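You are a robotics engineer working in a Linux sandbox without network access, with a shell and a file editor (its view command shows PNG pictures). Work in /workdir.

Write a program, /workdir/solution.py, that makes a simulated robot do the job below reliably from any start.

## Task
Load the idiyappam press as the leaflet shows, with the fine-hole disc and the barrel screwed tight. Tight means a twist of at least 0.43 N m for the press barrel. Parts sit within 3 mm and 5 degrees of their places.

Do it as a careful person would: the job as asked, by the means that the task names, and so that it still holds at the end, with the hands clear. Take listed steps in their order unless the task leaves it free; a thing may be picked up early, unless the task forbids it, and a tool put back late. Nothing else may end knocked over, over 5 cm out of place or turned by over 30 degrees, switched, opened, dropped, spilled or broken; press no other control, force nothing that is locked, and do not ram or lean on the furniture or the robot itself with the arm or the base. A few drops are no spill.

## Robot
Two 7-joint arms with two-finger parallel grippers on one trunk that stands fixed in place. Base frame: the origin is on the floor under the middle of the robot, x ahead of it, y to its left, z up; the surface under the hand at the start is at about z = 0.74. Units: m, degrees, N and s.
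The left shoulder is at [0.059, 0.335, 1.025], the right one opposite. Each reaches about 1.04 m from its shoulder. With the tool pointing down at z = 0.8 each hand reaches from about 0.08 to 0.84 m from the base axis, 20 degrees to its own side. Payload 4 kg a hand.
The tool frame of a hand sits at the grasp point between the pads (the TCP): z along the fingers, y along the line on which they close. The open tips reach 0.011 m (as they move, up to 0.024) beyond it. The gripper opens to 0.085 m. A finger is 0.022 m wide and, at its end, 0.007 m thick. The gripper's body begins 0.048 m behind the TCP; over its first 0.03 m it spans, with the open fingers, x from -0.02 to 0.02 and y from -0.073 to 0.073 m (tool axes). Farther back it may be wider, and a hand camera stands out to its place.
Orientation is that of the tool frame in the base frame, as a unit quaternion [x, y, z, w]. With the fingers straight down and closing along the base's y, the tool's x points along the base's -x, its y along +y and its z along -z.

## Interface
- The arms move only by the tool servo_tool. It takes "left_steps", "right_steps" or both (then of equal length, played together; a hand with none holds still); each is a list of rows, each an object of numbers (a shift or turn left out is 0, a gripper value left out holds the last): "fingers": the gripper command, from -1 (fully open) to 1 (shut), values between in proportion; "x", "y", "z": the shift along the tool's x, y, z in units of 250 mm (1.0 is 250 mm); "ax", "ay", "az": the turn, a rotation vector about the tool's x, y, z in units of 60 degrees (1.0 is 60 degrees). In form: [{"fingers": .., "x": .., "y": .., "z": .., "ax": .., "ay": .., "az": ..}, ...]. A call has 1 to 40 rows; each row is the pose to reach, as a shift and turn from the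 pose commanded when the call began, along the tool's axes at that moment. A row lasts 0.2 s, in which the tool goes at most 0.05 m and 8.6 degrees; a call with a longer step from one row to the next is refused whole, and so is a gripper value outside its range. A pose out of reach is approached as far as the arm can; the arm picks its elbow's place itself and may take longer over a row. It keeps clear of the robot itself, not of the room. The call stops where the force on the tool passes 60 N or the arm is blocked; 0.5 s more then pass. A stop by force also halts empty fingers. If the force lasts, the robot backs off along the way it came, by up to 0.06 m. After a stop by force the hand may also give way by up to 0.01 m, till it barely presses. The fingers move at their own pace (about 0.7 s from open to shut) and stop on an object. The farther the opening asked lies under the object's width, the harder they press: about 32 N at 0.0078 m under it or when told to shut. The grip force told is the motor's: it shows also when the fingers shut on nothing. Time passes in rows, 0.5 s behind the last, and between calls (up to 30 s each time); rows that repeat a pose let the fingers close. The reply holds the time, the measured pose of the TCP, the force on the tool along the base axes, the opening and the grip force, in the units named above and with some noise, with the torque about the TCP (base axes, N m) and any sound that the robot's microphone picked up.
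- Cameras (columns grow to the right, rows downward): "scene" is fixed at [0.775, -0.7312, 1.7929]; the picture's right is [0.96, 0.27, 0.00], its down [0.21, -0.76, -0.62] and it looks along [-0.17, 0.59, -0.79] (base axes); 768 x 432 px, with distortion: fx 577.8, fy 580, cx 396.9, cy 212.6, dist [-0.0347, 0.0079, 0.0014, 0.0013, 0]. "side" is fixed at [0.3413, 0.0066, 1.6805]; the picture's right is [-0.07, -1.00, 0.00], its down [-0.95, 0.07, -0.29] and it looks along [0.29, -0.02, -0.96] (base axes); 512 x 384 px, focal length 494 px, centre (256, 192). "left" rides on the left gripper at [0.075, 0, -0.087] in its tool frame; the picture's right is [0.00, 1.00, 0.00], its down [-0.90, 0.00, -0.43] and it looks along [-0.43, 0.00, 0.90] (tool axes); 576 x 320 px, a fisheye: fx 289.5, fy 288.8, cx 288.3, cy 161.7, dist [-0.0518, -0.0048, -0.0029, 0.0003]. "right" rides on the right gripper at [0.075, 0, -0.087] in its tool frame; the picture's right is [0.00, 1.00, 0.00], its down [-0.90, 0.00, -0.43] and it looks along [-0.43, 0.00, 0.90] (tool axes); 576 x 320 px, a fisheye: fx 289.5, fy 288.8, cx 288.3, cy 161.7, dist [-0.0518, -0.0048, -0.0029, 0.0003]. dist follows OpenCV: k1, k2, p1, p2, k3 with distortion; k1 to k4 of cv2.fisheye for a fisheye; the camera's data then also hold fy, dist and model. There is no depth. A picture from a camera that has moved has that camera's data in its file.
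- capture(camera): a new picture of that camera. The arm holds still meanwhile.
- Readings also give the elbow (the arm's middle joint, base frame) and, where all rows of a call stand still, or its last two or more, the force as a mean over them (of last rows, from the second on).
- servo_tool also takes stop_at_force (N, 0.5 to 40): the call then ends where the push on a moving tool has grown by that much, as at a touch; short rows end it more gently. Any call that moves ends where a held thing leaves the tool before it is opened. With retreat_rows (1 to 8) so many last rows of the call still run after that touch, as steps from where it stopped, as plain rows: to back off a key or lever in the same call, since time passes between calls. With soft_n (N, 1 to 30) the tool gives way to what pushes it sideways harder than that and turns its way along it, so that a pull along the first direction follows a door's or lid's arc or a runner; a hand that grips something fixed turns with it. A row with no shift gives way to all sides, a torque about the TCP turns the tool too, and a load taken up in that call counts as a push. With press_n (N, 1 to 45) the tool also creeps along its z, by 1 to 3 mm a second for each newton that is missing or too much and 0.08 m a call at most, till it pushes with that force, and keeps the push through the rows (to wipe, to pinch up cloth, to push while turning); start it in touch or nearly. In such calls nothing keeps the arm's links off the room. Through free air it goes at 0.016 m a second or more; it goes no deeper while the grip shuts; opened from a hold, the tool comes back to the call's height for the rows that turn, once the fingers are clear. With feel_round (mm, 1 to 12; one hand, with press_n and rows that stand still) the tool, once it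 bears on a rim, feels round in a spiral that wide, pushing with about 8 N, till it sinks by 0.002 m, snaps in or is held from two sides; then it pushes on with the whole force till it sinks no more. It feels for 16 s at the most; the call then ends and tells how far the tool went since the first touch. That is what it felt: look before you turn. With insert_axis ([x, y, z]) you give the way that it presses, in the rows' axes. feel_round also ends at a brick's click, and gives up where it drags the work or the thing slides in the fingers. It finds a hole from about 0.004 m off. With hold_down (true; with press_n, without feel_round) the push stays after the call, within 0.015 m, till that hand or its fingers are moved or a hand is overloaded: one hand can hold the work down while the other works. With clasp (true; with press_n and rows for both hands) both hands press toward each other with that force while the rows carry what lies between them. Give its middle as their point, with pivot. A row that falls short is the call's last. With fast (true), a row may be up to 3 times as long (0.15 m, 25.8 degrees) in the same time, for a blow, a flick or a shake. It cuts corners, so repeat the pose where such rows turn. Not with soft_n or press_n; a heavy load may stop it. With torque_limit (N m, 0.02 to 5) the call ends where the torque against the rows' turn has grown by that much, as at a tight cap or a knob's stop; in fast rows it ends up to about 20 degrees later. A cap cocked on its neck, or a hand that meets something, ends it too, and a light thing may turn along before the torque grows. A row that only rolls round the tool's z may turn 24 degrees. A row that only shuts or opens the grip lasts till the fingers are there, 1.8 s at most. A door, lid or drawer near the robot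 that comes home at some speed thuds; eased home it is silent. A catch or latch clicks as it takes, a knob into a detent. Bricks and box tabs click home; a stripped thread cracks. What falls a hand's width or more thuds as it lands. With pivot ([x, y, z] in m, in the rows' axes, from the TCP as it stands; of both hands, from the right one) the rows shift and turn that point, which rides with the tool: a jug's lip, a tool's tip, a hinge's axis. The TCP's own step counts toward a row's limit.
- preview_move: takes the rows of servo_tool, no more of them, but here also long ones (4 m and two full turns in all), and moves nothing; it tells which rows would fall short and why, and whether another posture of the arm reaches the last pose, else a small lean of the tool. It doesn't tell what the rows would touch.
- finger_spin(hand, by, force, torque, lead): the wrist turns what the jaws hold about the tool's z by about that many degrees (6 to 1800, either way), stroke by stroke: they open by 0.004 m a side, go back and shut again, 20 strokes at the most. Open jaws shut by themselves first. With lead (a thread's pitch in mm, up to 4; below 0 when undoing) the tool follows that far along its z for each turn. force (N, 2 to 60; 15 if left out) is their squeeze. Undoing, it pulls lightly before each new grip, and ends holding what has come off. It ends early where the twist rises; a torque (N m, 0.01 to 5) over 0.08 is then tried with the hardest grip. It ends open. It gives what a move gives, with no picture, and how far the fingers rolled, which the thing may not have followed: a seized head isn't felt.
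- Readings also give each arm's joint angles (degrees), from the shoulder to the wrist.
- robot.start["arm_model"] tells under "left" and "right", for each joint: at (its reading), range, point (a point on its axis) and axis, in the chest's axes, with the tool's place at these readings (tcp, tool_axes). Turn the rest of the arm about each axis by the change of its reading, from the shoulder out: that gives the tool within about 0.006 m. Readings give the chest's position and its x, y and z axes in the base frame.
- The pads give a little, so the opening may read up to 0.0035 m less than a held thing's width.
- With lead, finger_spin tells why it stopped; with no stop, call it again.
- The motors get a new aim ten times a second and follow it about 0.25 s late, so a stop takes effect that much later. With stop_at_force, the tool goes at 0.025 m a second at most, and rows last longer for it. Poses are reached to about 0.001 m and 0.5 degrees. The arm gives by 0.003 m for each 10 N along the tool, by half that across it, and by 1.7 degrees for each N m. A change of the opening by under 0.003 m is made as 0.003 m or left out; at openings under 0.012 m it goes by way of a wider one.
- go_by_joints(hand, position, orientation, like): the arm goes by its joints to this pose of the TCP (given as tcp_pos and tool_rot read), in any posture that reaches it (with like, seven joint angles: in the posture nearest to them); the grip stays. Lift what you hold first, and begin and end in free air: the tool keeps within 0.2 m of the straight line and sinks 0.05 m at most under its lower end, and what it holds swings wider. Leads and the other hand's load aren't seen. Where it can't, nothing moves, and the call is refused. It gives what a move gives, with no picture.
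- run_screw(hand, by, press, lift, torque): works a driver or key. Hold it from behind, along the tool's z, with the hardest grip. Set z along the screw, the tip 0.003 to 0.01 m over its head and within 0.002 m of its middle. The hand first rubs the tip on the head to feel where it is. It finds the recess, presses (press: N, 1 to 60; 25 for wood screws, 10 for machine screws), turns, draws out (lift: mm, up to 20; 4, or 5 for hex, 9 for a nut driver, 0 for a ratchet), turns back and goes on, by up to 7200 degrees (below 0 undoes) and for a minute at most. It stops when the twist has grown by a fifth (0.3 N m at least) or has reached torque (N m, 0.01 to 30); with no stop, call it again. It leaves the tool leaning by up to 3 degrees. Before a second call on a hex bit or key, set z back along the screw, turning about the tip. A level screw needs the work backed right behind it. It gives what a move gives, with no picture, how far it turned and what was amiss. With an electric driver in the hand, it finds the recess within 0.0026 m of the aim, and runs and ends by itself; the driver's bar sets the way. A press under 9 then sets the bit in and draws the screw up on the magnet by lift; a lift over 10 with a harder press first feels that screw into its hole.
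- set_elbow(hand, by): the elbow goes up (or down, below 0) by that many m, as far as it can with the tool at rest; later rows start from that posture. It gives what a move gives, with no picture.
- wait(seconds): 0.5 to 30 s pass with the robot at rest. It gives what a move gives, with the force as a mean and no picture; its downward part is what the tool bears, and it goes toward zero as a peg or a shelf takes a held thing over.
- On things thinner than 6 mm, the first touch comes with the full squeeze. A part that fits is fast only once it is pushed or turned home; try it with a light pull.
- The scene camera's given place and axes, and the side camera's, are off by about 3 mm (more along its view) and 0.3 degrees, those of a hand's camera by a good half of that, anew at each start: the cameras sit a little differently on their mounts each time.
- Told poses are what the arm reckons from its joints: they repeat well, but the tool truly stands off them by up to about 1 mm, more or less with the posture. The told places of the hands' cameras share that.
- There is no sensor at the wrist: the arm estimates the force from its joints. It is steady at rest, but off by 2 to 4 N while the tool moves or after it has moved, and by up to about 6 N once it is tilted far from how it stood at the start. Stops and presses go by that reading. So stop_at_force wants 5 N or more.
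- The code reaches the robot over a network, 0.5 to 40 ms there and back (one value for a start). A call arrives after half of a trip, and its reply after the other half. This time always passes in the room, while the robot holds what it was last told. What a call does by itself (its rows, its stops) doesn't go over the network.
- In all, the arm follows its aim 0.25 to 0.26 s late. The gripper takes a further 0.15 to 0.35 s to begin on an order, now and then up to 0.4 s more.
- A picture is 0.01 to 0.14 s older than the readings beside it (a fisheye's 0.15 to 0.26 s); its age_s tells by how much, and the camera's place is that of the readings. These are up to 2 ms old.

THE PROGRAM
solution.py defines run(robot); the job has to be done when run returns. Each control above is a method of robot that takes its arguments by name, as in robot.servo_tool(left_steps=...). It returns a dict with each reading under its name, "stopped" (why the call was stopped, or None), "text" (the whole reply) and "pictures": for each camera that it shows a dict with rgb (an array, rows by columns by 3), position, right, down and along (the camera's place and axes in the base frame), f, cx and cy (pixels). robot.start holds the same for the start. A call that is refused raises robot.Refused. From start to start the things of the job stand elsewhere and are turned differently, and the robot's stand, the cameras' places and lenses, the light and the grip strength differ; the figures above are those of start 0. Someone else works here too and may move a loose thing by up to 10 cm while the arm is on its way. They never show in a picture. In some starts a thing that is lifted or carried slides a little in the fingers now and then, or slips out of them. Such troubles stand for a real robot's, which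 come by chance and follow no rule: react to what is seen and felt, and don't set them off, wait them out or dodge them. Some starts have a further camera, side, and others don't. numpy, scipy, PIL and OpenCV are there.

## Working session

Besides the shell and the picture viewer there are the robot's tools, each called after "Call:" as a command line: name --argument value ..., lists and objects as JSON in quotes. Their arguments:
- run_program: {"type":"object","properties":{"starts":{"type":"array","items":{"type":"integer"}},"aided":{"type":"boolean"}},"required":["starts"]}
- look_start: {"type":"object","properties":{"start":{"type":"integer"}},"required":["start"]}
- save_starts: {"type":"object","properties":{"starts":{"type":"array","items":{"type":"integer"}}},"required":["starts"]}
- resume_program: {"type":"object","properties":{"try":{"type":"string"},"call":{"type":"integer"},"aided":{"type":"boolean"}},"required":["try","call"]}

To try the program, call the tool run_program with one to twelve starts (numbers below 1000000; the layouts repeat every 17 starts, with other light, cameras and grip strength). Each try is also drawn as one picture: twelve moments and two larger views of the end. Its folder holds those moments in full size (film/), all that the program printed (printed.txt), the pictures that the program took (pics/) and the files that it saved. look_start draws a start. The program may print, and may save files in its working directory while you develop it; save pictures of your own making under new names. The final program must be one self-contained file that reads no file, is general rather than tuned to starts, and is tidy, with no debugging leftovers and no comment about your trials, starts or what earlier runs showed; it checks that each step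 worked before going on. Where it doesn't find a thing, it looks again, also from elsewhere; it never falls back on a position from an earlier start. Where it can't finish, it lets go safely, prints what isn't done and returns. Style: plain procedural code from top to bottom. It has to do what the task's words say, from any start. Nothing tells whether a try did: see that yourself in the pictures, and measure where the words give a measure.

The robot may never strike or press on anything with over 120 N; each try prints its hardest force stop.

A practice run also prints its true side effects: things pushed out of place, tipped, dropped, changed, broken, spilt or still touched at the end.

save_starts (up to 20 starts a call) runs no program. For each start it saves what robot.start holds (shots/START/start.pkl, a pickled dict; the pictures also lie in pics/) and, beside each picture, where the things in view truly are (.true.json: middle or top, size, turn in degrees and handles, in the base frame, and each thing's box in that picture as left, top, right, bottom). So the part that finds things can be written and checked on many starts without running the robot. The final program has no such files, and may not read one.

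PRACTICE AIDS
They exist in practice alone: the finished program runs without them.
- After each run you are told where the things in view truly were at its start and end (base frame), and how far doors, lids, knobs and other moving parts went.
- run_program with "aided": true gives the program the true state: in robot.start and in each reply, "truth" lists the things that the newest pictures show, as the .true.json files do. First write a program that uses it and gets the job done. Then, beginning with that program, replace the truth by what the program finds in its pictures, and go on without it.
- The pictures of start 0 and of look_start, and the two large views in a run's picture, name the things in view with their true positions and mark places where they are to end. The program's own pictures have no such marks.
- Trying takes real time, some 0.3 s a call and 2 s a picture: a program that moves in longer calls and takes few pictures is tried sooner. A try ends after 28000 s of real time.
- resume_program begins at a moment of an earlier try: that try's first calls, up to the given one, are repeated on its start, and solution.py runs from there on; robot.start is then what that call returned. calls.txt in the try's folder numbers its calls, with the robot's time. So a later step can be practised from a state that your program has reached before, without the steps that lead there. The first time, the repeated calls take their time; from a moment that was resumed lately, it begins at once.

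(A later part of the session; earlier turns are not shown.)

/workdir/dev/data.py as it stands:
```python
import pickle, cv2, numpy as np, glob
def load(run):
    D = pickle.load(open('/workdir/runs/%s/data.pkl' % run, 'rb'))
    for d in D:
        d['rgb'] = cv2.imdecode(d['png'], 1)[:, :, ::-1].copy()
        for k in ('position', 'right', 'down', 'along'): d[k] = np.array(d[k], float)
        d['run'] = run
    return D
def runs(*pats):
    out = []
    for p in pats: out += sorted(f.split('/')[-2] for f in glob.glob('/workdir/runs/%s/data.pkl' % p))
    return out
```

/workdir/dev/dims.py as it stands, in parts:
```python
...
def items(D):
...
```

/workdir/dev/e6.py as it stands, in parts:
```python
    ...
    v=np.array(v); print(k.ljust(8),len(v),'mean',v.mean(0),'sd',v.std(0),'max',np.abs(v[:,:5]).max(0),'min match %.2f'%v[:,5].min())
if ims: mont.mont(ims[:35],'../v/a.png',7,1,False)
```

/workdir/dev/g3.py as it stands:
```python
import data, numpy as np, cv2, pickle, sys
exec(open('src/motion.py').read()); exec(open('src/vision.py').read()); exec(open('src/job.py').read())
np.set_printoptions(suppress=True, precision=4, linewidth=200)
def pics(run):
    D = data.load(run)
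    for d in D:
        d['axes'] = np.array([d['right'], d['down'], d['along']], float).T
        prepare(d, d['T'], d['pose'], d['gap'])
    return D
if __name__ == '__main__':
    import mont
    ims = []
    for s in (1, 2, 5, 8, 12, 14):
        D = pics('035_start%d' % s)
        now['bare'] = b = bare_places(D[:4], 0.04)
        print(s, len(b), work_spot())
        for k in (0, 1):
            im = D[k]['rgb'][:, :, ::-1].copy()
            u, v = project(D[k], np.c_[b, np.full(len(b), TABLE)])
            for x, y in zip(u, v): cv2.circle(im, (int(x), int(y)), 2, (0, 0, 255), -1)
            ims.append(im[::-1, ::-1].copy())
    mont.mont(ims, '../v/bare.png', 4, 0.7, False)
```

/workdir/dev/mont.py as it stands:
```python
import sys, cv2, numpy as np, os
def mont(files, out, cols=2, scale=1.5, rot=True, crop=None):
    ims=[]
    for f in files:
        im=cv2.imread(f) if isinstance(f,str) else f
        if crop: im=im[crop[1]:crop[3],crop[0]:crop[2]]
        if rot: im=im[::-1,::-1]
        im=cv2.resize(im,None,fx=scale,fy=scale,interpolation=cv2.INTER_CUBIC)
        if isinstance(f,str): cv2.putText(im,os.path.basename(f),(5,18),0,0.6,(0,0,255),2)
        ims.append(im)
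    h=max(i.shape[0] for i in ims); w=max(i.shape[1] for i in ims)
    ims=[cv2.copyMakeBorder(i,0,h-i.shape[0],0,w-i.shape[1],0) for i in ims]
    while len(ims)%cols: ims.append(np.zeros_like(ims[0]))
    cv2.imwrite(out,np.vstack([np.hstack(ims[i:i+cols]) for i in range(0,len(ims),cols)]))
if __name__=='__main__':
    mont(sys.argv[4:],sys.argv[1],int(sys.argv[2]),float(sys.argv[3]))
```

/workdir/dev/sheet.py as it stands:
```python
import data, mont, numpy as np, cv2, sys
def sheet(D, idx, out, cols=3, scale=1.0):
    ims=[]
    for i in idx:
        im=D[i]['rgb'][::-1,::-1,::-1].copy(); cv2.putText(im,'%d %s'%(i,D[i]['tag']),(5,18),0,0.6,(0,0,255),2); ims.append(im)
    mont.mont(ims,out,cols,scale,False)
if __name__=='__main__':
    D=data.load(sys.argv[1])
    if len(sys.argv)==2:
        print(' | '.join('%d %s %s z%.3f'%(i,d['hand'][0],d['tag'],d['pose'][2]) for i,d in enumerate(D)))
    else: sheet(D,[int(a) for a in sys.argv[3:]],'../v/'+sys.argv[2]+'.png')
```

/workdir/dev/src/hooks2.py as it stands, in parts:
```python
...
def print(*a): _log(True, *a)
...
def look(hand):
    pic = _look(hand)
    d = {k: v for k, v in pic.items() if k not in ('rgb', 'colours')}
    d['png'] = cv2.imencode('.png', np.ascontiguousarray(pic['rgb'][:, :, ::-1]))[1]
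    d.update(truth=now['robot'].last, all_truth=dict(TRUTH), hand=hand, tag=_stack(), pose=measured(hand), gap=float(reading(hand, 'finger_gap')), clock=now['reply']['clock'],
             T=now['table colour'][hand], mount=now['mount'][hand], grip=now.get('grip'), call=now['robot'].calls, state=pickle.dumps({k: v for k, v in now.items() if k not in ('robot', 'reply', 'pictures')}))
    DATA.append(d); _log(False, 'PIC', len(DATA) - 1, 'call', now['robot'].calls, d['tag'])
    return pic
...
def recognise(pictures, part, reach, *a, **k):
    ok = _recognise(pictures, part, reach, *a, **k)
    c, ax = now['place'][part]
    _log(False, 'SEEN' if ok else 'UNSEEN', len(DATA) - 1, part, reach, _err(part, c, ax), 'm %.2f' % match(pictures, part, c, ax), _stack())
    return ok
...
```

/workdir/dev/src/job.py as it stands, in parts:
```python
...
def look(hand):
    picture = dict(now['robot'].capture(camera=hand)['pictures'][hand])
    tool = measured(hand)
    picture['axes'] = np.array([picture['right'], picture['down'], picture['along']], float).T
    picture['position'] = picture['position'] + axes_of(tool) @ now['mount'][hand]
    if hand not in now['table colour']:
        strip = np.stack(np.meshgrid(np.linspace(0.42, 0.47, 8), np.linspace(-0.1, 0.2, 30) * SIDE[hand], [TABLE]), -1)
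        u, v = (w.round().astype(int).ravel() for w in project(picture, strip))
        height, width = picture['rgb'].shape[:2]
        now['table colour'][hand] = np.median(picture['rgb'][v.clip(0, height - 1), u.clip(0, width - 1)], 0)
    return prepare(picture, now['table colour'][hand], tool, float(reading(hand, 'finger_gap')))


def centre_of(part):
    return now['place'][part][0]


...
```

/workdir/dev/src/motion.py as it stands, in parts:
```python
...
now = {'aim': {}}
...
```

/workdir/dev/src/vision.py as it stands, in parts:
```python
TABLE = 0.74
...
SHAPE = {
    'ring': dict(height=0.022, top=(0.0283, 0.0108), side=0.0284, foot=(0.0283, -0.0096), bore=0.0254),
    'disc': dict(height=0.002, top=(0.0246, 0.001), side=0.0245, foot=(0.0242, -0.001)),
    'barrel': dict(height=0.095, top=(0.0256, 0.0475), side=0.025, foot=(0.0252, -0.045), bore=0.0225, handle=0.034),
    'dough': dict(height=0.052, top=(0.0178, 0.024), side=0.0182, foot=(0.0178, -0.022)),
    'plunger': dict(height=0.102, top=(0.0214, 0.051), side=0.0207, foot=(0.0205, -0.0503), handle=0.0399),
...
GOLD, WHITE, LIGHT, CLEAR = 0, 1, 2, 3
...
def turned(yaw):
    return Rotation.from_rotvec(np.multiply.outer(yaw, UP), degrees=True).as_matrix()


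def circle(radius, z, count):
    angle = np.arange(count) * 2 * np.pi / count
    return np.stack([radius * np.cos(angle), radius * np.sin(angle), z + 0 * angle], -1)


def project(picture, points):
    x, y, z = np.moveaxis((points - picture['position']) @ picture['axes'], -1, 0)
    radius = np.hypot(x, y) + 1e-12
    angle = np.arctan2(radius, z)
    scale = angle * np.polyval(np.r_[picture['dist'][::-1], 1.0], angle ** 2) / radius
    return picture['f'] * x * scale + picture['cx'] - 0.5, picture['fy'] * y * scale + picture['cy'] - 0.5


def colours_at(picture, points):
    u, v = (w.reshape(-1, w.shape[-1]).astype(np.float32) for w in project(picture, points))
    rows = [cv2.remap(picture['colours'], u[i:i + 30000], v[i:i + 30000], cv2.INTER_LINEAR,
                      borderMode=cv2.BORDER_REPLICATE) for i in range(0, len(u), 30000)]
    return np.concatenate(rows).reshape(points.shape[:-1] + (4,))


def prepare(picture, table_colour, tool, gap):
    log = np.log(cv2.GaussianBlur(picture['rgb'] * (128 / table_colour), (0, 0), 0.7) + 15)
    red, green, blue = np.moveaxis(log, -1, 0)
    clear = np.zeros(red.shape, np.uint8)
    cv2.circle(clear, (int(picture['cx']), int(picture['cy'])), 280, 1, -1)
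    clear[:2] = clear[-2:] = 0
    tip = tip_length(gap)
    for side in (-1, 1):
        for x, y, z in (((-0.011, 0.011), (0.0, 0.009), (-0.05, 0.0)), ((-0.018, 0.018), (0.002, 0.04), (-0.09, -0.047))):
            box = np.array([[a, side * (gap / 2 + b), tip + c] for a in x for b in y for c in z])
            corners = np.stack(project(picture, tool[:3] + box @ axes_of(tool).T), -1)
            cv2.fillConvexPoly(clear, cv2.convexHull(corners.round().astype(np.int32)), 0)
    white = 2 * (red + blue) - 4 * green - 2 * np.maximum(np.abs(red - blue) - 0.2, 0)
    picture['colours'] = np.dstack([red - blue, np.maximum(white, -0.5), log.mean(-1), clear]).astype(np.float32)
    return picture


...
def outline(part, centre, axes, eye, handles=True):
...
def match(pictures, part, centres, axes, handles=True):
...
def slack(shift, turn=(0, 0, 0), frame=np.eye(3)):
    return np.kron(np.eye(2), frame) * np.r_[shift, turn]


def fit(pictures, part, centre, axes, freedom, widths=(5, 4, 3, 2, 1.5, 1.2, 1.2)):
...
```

View /workdir/v/a.png

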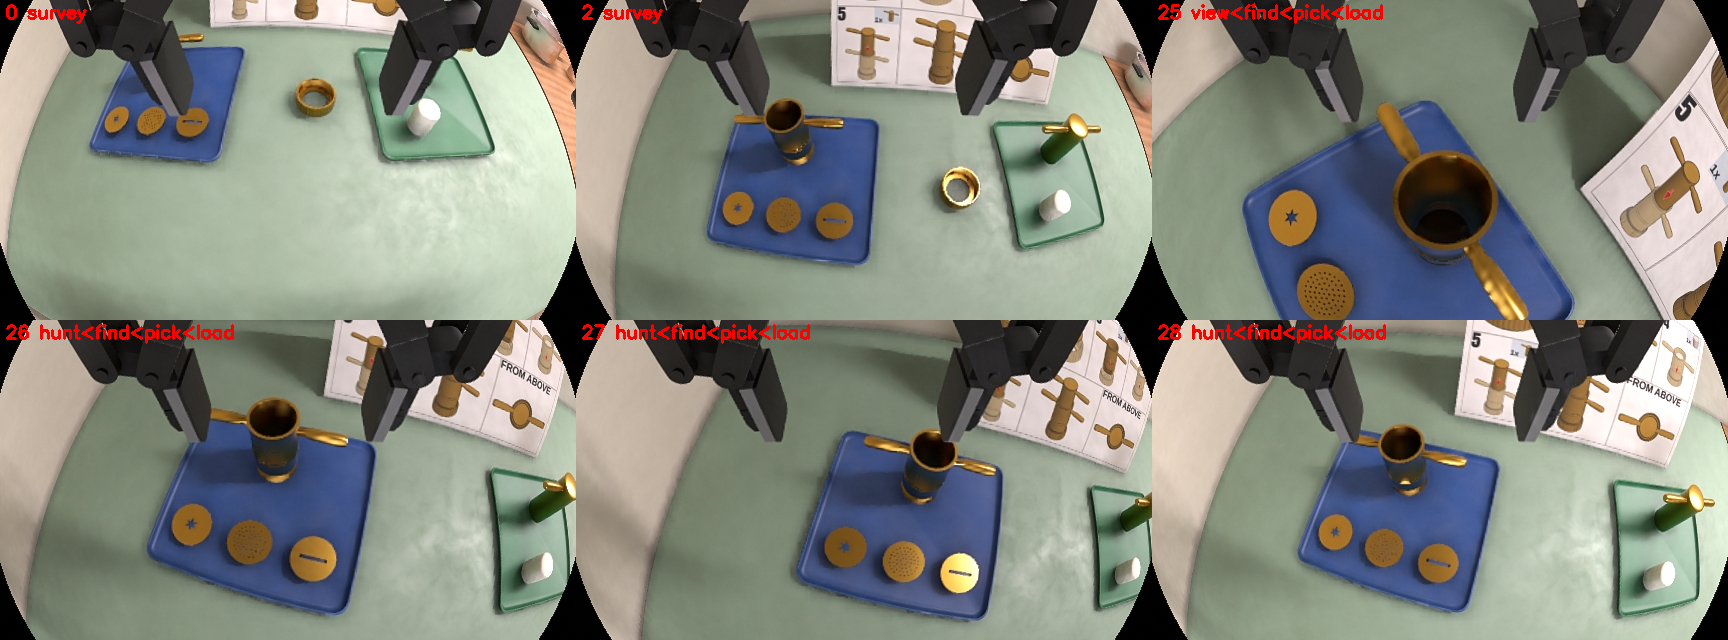

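```bash
cd /workdir/dev; cat > g5.py <<'E'
from g3 import *
import mont
def st(D, i): now.update(pickle.loads(D[i]['state']))
def draw(d, part, centre, axes, label=''):
    im = cv2.resize(d['rgb'][:, :, ::-1], None, fx=2, fy=2, interpolation=cv2.INTER_CUBIC)
    p, a, kind, _ = outline(part, centre, axes, d['position'])
    u, v = project(d, p); cl = colours_at(d, p[None])[0, :, CLEAR]
    for x, y, k, c in zip(u, v, kind, cl):
        if k: cv2.circle(im, (int(2 * x + .5), int(2 * y + .5)), 2, (255, 0, 255) if c < .5 else (0, 0, 255) if k == 1 else (255, 255, 0), -1)
    im = im[::-1, ::-1].copy(); cv2.putText(im, '%s m %.2f' % (label, match([d], part, centre, axes)), (10, 30), 0, 1, (0, 0, 255), 2)
    return im
if __name__ == '__main__':
    ims = []
    D = pics('039_start103')
    for i in (53, 54):
        st(D, i); c, a = now['place']['press']; a = turned(D[i]['all_truth']['barrel']['yaw']); ims.append(draw(D[i], 'press', c, a, str(i)))
    D = pics('039_start104')
    for i in (47, 81):
        st(D, i); ims.append(draw(D[i], 'disc', *now['place']['disc'], str(i)))
    mont.mont(ims, '../v/a.png', 2, 0.75, False)
E
python g5.py; grep -v '^PIC' ../runs/039_start104/full.txt | awk '/182.2|376.8/{n=12} n>0{print; n--}' | sed -E 's/ +/ /g; s/Mz.*\] (\{|$)/ /' | cut -c1-220;  python sheet.py 039_start104 | tr '|' '\n' | tail -12
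```

```text
 182.2 L pick<load<load_disc [0.4879 0.1923 0.7914] [178.9 0. 0. ] err [-0.2 0.4 0.4] [ 0. 0.1 -0.1] gap 0.0705 0.1 F [-0.1, 0.5, 0.3]  
 182.2 call 154 pinch_up_disc left from close_on<pick<load<load_disc
 183.7 L fingers<pinch_up_disc<close_on<pick [0.4879 0.1923 0.7914] [178.9 0. 0. ] err [1. 0.1 0.4] [ 0. 0.1 -0.1] gap 0.0564 0.1 F [-0.5, 0.8, 0.1]  
 184.9 L pinch_up_disc<close_on<pick<load [0.4879 0.1923 0.782 ] [178.9 0. 0. ] err [ 0.5 0.4 -0.1] [ 0. 0.1 -0.1] gap 0.0564 0.2 F [-0.7, 1.3, 0.4]  
 190.7 L touch_down<pinch_up_disc<close_on<pick [0.4879 0.1923 0.757 ] [178.9 0. 0. ] err [ 0.2 -0.1 2.8] [ 0. 0.1 -0. ] gap 0.0564 0.3 F [0.6, 1.6, 1.7]  'stop_at_force': 5} STOP stopped in row 26 (left hand): the force
 191.9 L touch_down<pinch_up_disc<close_on<pick [0.4879 0.1923 0.757 ] [178.9 0. 0. ] err [ 0.2 -0.2 2.8] [ 0. 0.1 -0.1] gap 0.0564 0.4 F [0.5, 1.3, 2.1]  'stop_at_force': 5} STOP stopped in row 4 (left hand): the force 
 192.8 L pinch_up_disc<close_on<pick<load [0.4881 0.1921 0.7608] [179. 0.1 -0.1] err [-0.1 0. 0.3] [0. 0. 0.] gap 0.0564 0.1 F [0.5, 2.0, 1.4]  
 194.6 L fingers<pinch_up_disc<close_on<pick [0.4881 0.1921 0.7608] [179. 0.1 -0.1] err [0.1 0.2 0.8] [0. 0. 0.1] gap 0.0484 18.1 F [0.2, 2.0, 4.7]  
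LOST 47 disc gap 0.0484 {'centre': [0.495, 0.193, 0.75], 'tilt': 21}
 196.3 L fingers<release<pick<load [0.4881 0.1921 0.7608] [179. 0.1 -0.1] err [ 0. 0.2 -0.1] [0. 0. 0.1] gap 0.0705 0.0 F [0.3, 1.8, 1.8]  
 197.8 L release<pick<load<load_disc [0.4881 0.1921 0.8058] [179. 0.1 -0.1] err [ 0. 0.2 -0.2] [0. 0. 0.1] gap 0.0705 0.1 F [-0.1, 0.9, -0.4]  
 197.8 call 163 hunt left disc from pick<load<load_disc
 199.0 L travel<hunt<pick<load [0.4881 0.1921 0.885 ] [179. 0. 0.] err [-0.1 -0.7 0.2] [ 0. 0.2 -0. ] gap 0.0705 0.0 F [0.5, 1.4, 0.5]  
 376.8 L pick<load<load_disc [0.4688 0.1813 0.7737] [80. 0. 0.] err [ 0.5 -0.2 0.2] [ 0. -0.1 0.2] gap 0.0705 0.1 F [0.5, 0.0, 1.9]  
 376.8 call 298 pinch_up_disc left from close_on<pick<load<load_disc
 378.3 L fingers<pinch_up_disc<close_on<pick [0.4688 0.1813 0.7737] [80. 0. 0.] err [ 0.5 -0.2 0.2] [ 0. -0.1 0.2] gap 0.0559 0.1 F [0.4, 0.0, 1.9]  
 379.4 L pinch_up_disc<close_on<pick<load [0.4688 0.1813 0.782 ] [80. 0. 0.] err [-0.1 -0.9 -0.4] [0. 0.1 0.2] gap 0.0564 0.0 F [1.1, 0.5, 0.9]  
 383.2 L touch_down<pinch_up_disc<close_on<pick [0.4688 0.1813 0.757 ] [80. 0. 0.] err [ 0.7 -0.9 13.8] [0. 0.5 0.1] gap 0.0559 0.1 F [-0.6, 0.9, 1.8]  'stop_at_force': 5} STOP stopped in row 16 (left hand): the force on
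 384.7 L touch_down<pinch_up_disc<close_on<pick [0.4688 0.1813 0.757 ] [80. 0. 0.] err [ 0.6 -0.7 13.6] [0. 0.5 0.3] gap 0.0564 0.3 F [-0.3, 0.2, 2.2]  'stop_at_force': 5} STOP stopped in row 5 (left hand): the force on 
 385.6 L pinch_up_disc<close_on<pick<load [0.4694 0.1806 0.7716] [80. 0.5 0.3] err [-0.8 0.4 -0.6] [-0.2 -0.6 -0.2] gap 0.0564 0.3 F [0.5, 1.1, 1.0]  
 387.1 L fingers<pinch_up_disc<close_on<pick [0.4694 0.1806 0.7716] [80. 0.5 0.3] err [-0.8 0.4 -0.6] [-0.2 -0.6 -0.2] gap 0.0445 0.0 F [0.3, 1.2, 0.4]  
 388.6 L fingers<release<pick<load [0.4694 0.1806 0.7716] [80. 0.5 0.3] err [-0.4 -0.1 -0.6] [-0.2 -0.6 -0.2] gap 0.0705 0.0 F [0.5, 0.8, 0.8]  
 390.1 L release<pick<load<load_disc [0.4694 0.1806 0.8166] [80. 0.5 0.3] err [-0.2 0.3 0.1] [-0.2 -0.4 -0.2] gap 0.0705 0.0 F [1.0, 1.3, 0.7]  
 390.1 call 306 hunt left disc from pick<load<load_disc
 391.2 L travel<hunt<pick<load [0.4694 0.1806 0.885 ] [80. 0. 0.] err [0.7 0.4 0.3] [ 0. -0.4 -0.2] gap 0.0705 0.0 F [1.0, 1.8, 0.5]  
 392.9 L travel<hunt<pick<load [0.4694 0.1806 0.885 ] [10. 0. 0.] err [ 0.5 0.3 -0.1] [ 0.1 -0.4 0.1] gap 0.0705 0.1 F [0.5, 1.0, 0.7]  
 70 l view<find<pick<load z0.885 
 71 l pick<load<load_disc z0.777 
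 72 l still_held<still_held<take_hold<pick z0.761 
 73 l still_held<still_held<shift_held<carry z0.781 
 74 l still_held<still_held<shift_held<carry z0.782 
 75 l still_held<still_held<shift_held<carry z0.782 
 76 l hunt<pick<load<load_disc z0.970 
 77 l hunt<pick<load<load_disc z1.000 
 78 l view<find<pick<load z0.884 
 79 l pick<load<load_disc z0.775 
 80 l hunt<pick<load<load_disc z0.970 
 81 l hunt<pick<load<load_disc z1.000
```

View /workdir/v/a.png

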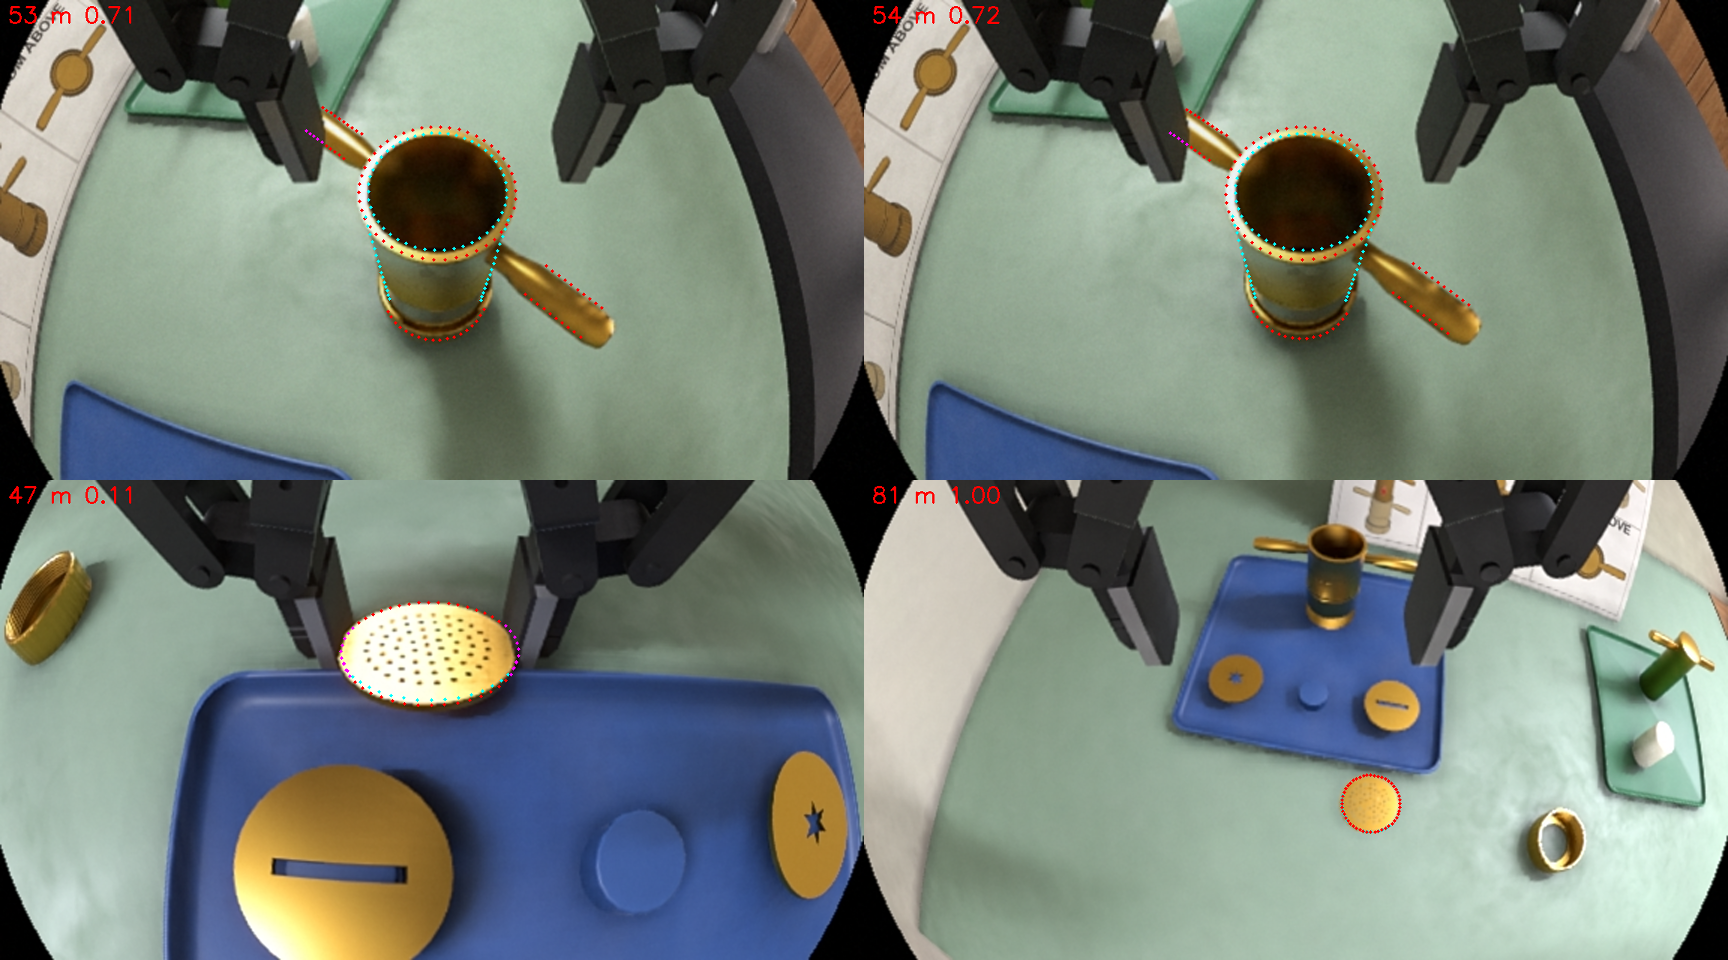

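```bash
cd /workdir/dev; cp src/vision.py src/vision_038.py; python - <<'E'
p='src/vision.py'; s=open(p).read()
s=s.replace("""    picture['colours'] = np.dstack([red - blue, np.maximum(white, -0.5), log.mean(-1), clear]).astype(np.float32)""",
"""    glare = np.clip((cv2.GaussianBlur(picture['rgb'][..., :2].min(-1).astype(float), (0, 0), 0.7) - 225) / 20, 0, 1)
    gold = red - blue + glare * np.maximum(0.7 - red + blue, 0)
    picture['colours'] = np.dstack([gold, np.maximum(white, -0.5), log.mean(-1), clear]).astype(np.float32)""")
open(p,'w').write(s)
E
cat > g6.py <<'E'
from g5 import *
import collections
old = {}; exec(open('src/motion.py').read(), old); exec(open('src/vision_038.py').read(), old)
res = collections.defaultdict(list); sat = []
for run in data.runs('035_*', '039_*'):
    D = pics(run)
    for i, d in enumerate(D):
        o = dict(d); old['prepare'](o, d['T'], d['pose'], d['gap'])
        for part, t in d['truth'].items():
            if part not in SHAPE or t['tilt'] > 3 or i < 4: continue
            s = pickle.loads(d['state'])
            if part not in s['place'] or not any(k in d['tag'] for k in ('view', 'pick', 'hunt')) or np.linalg.norm(np.array(t['centre'])[:2] - d['pose'][:2]) > 0.06: continue
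            c, a = fit([d], part, np.array(t['centre']), turned(t['yaw']), slack((0.002, 0.002, 0.001), (0, 0, 2)))
            c0, a0 = fit([o], part, np.array(t['centre']), turned(t['yaw']), slack((0.002, 0.002, 0.001), (0, 0, 2)))
            res[part].append((match([o], part, c0, a0), match([d], part, c, a), 1000 * np.linalg.norm(c - c0), run, i))
    t = D[1]['truth']['dough']['centre']
    u, v = project(D[1], np.array(t) + [0, 0, 0.026]); sat.append((run[-3:], D[1]['rgb'][int(v), int(u)].tolist(), round(float(np.mean(D[1]['rgb'][..., :2].min(-1) > 235)), 3)))
for part, r in res.items():
    a = np.array([x[:3] for x in r]); print(part, len(r), 'old', np.percentile(a[:, 0], [0, 5, 50]), 'new', np.percentile(a[:, 1], [0, 5, 50]), 'shift', np.percentile(a[:, 2], [50, 95, 100]), [(x[3], x[4]) for x in sorted(r, key=lambda x: x[1])[:3]])
print(sat)
D = pics('039_start103')
for i in (53, 54, 58, 64): st(D, i); print(recognise([D[i]], 'press', 0.015, rise=0), match([D[i]], 'press', *now['place']['press']))
D = pics('039_start104'); st(D, 47); print(match([D[47]], 'disc', *now['place']['disc']))
E
python g6.py
```

```text
ring 138 old [0.6255 0.8596 0.9999] new [0.6255 0.8607 1.    ] shift [0.     0.0254 0.2674] [('039_start103', 51), ('039_start102', 53), ('039_start105', 50)]
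disc 73 old [-0.1682 -0.0399  1.    ] new [-0.1682 -0.0399  1.    ] shift [0.     0.     0.0001] [('035_start16', 31), ('035_start14', 37), ('039_start101', 31)]
barrel 53 old [0.8488 0.8685 0.9323] new [0.8487 0.8685 0.9323] shift [0.     0.0012 0.0014] [('039_start105', 50), ('039_start102', 53), ('035_start5', 36)]
dough 56 old [0.6145 0.7134 0.9598] new [0.6145 0.7134 0.9598] shift [0. 0. 0.] [('039_start103', 85), ('039_start102', 77), ('039_start101', 67)]
plunger 46 old [0.7277 0.734  0.943 ] new [0.6829 0.7305 0.9481] shift [0.0029 0.2935 0.5017] [('035_start1', 76), ('035_start8', 81), ('035_start13', 89)]
[('rt1', [254, 254, 254], 0.025), ('t12', [255, 248, 243], 0.002), ('t13', [240, 236, 224], 0.001), ('t14', [255, 253, 245], 0.002), ('t16', [224, 230, 227], 0.0), ('rt2', [255, 255, 255], 0.004), ('rt3', [212, 231, 242], 0.0), ('rt4', [246, 236, 215], 0.001), ('rt5', [255, 254, 255], 0.024), ('rt6', [244, 245, 247], 0.002), ('rt8', [246, 232, 218], 0.0), ('rt9', [215, 209, 207], 0.0), ('100', [255, 255, 255], 0.002), ('101', [255, 255, 255], 0.004), ('102', [221, 219, 213], 0.0), ('103', [254, 255, 250], 0.003), ('104', [237, 228, 223], 0.0), ('105', [245, 237, 222], 0.001)]
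True 0.9485515847359555
True 0.8928108262543631
True 0.9537470838427542
True 0.946517978269275
0.6922305206812563
```

```bash
cd /workdir/dev; cat > g7.py <<'E'
from g5 import *
ims = []
for run, i, part in (('035_start1', 76, 'plunger'), ('035_start8', 81, 'plunger'), ('039_start103', 85, 'dough'), ('039_start101', 67, 'dough')):
    D = pics(run); d = D[i]; t = d['truth'][part]; print(d['tag'])
    c, a = fit([d], part, np.array(t['centre']), turned(t['yaw']), slack((0.002, 0.002, 0.001), (0, 0, 2)))
    ims.append(draw(d, part, c, a, run))
mont.mont(ims, '../v/a.png', 2, 0.6, False)
for run in data.runs('039_*'):
    D = pics(run)
    for i, d in enumerate(D):
        if 'dough_is_in' in d['tag']:
            st(D, i); v = colours_at(d, np.r_[centre_of('press')[:2], TABLE + 0.058] + circle(0.006, 0, 24)); print(run, i, np.median(v, 0))
        if 'grip_barrel<tighten' in d['tag']:
            st(D, i); v = colours_at(d, np.r_[centre_of('press')[:2], TABLE + 0.058] + circle(0.006, 0, 24)); print(' empty', run, i, np.median(v, 0))
E
python g7.py; grep -h STANDS ../runs/039*/full.txt | cut -c1-150
```

```text
still_held<still_held<pick<load_plunger
still_held<still_held<pick<load_plunger
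view<dough_is_in<dough_is_in<load
view<dough_is_in<dough_is_in<load
 empty 039_start101 56 [ 1.0877 -0.5     3.4728  1.    ]
039_start101 67 [0.0834 0.3604 4.0056 1.    ]
 empty 039_start102 64 [ 0.9391 -0.5     3.1986  1.    ]
039_start102 77 [0.1046 0.3225 3.6332 1.    ]
 empty 039_start103 68 [ 1.0699 -0.5     3.4831  1.    ]
039_start103 85 [0.0997 0.3192 3.7879 1.    ]
 empty 039_start105 58 [ 1.085  -0.5     3.3897  1.    ]
039_start105 73 [0.1802 0.302  3.2446 1.    ]
STANDS barrel True [0.4515 0.0017 0.8006] err [-0.5 -1.3  0.6] foot err [-0.5 -1.3] yaw err -0.1 tilt 0.0/0
STANDS plunger True [ 0.4527 -0.0044  0.845 ] err [-0.3 -1.4 -4. ] foot err [-0.3 -1.4] yaw err -0.3 tilt 0.0/0
STANDS barrel True [ 0.4492 -0.0006  0.7988] err [ 1.2  0.4 -1.2] foot err [1.2 0.4] yaw err 0.2 tilt 0.0/0
STANDS plunger True [0.4619 0.005  0.846 ] err [ 0.9 -0.  -3. ] foot err [ 0.9 -0. ] yaw err 0.0 tilt 0.0/0
STANDS barrel True [0.4513 0.     0.798 ] err [ 1.3  1.  -2. ] foot err [1.3 1. ] yaw err 0.3 tilt 0.0/0
STANDS plunger True [0.4498 0.0008 0.8471] err [ 0.8  0.8 -1.9] foot err [0.8 0.8] yaw err -0.3 tilt 0.0/0
STANDS barrel True [ 0.4504 -0.      0.7998] err [-0.6 -0.  -0.2] foot err [-0.6 -0. ] yaw err -0.5 tilt 0.0/0
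STANDS plunger True [ 0.4562 -0.0019  0.8461] err [-0.8  0.1 -2.9] foot err [-0.8  0.1] yaw err 0.5 tilt 0.0/0
```

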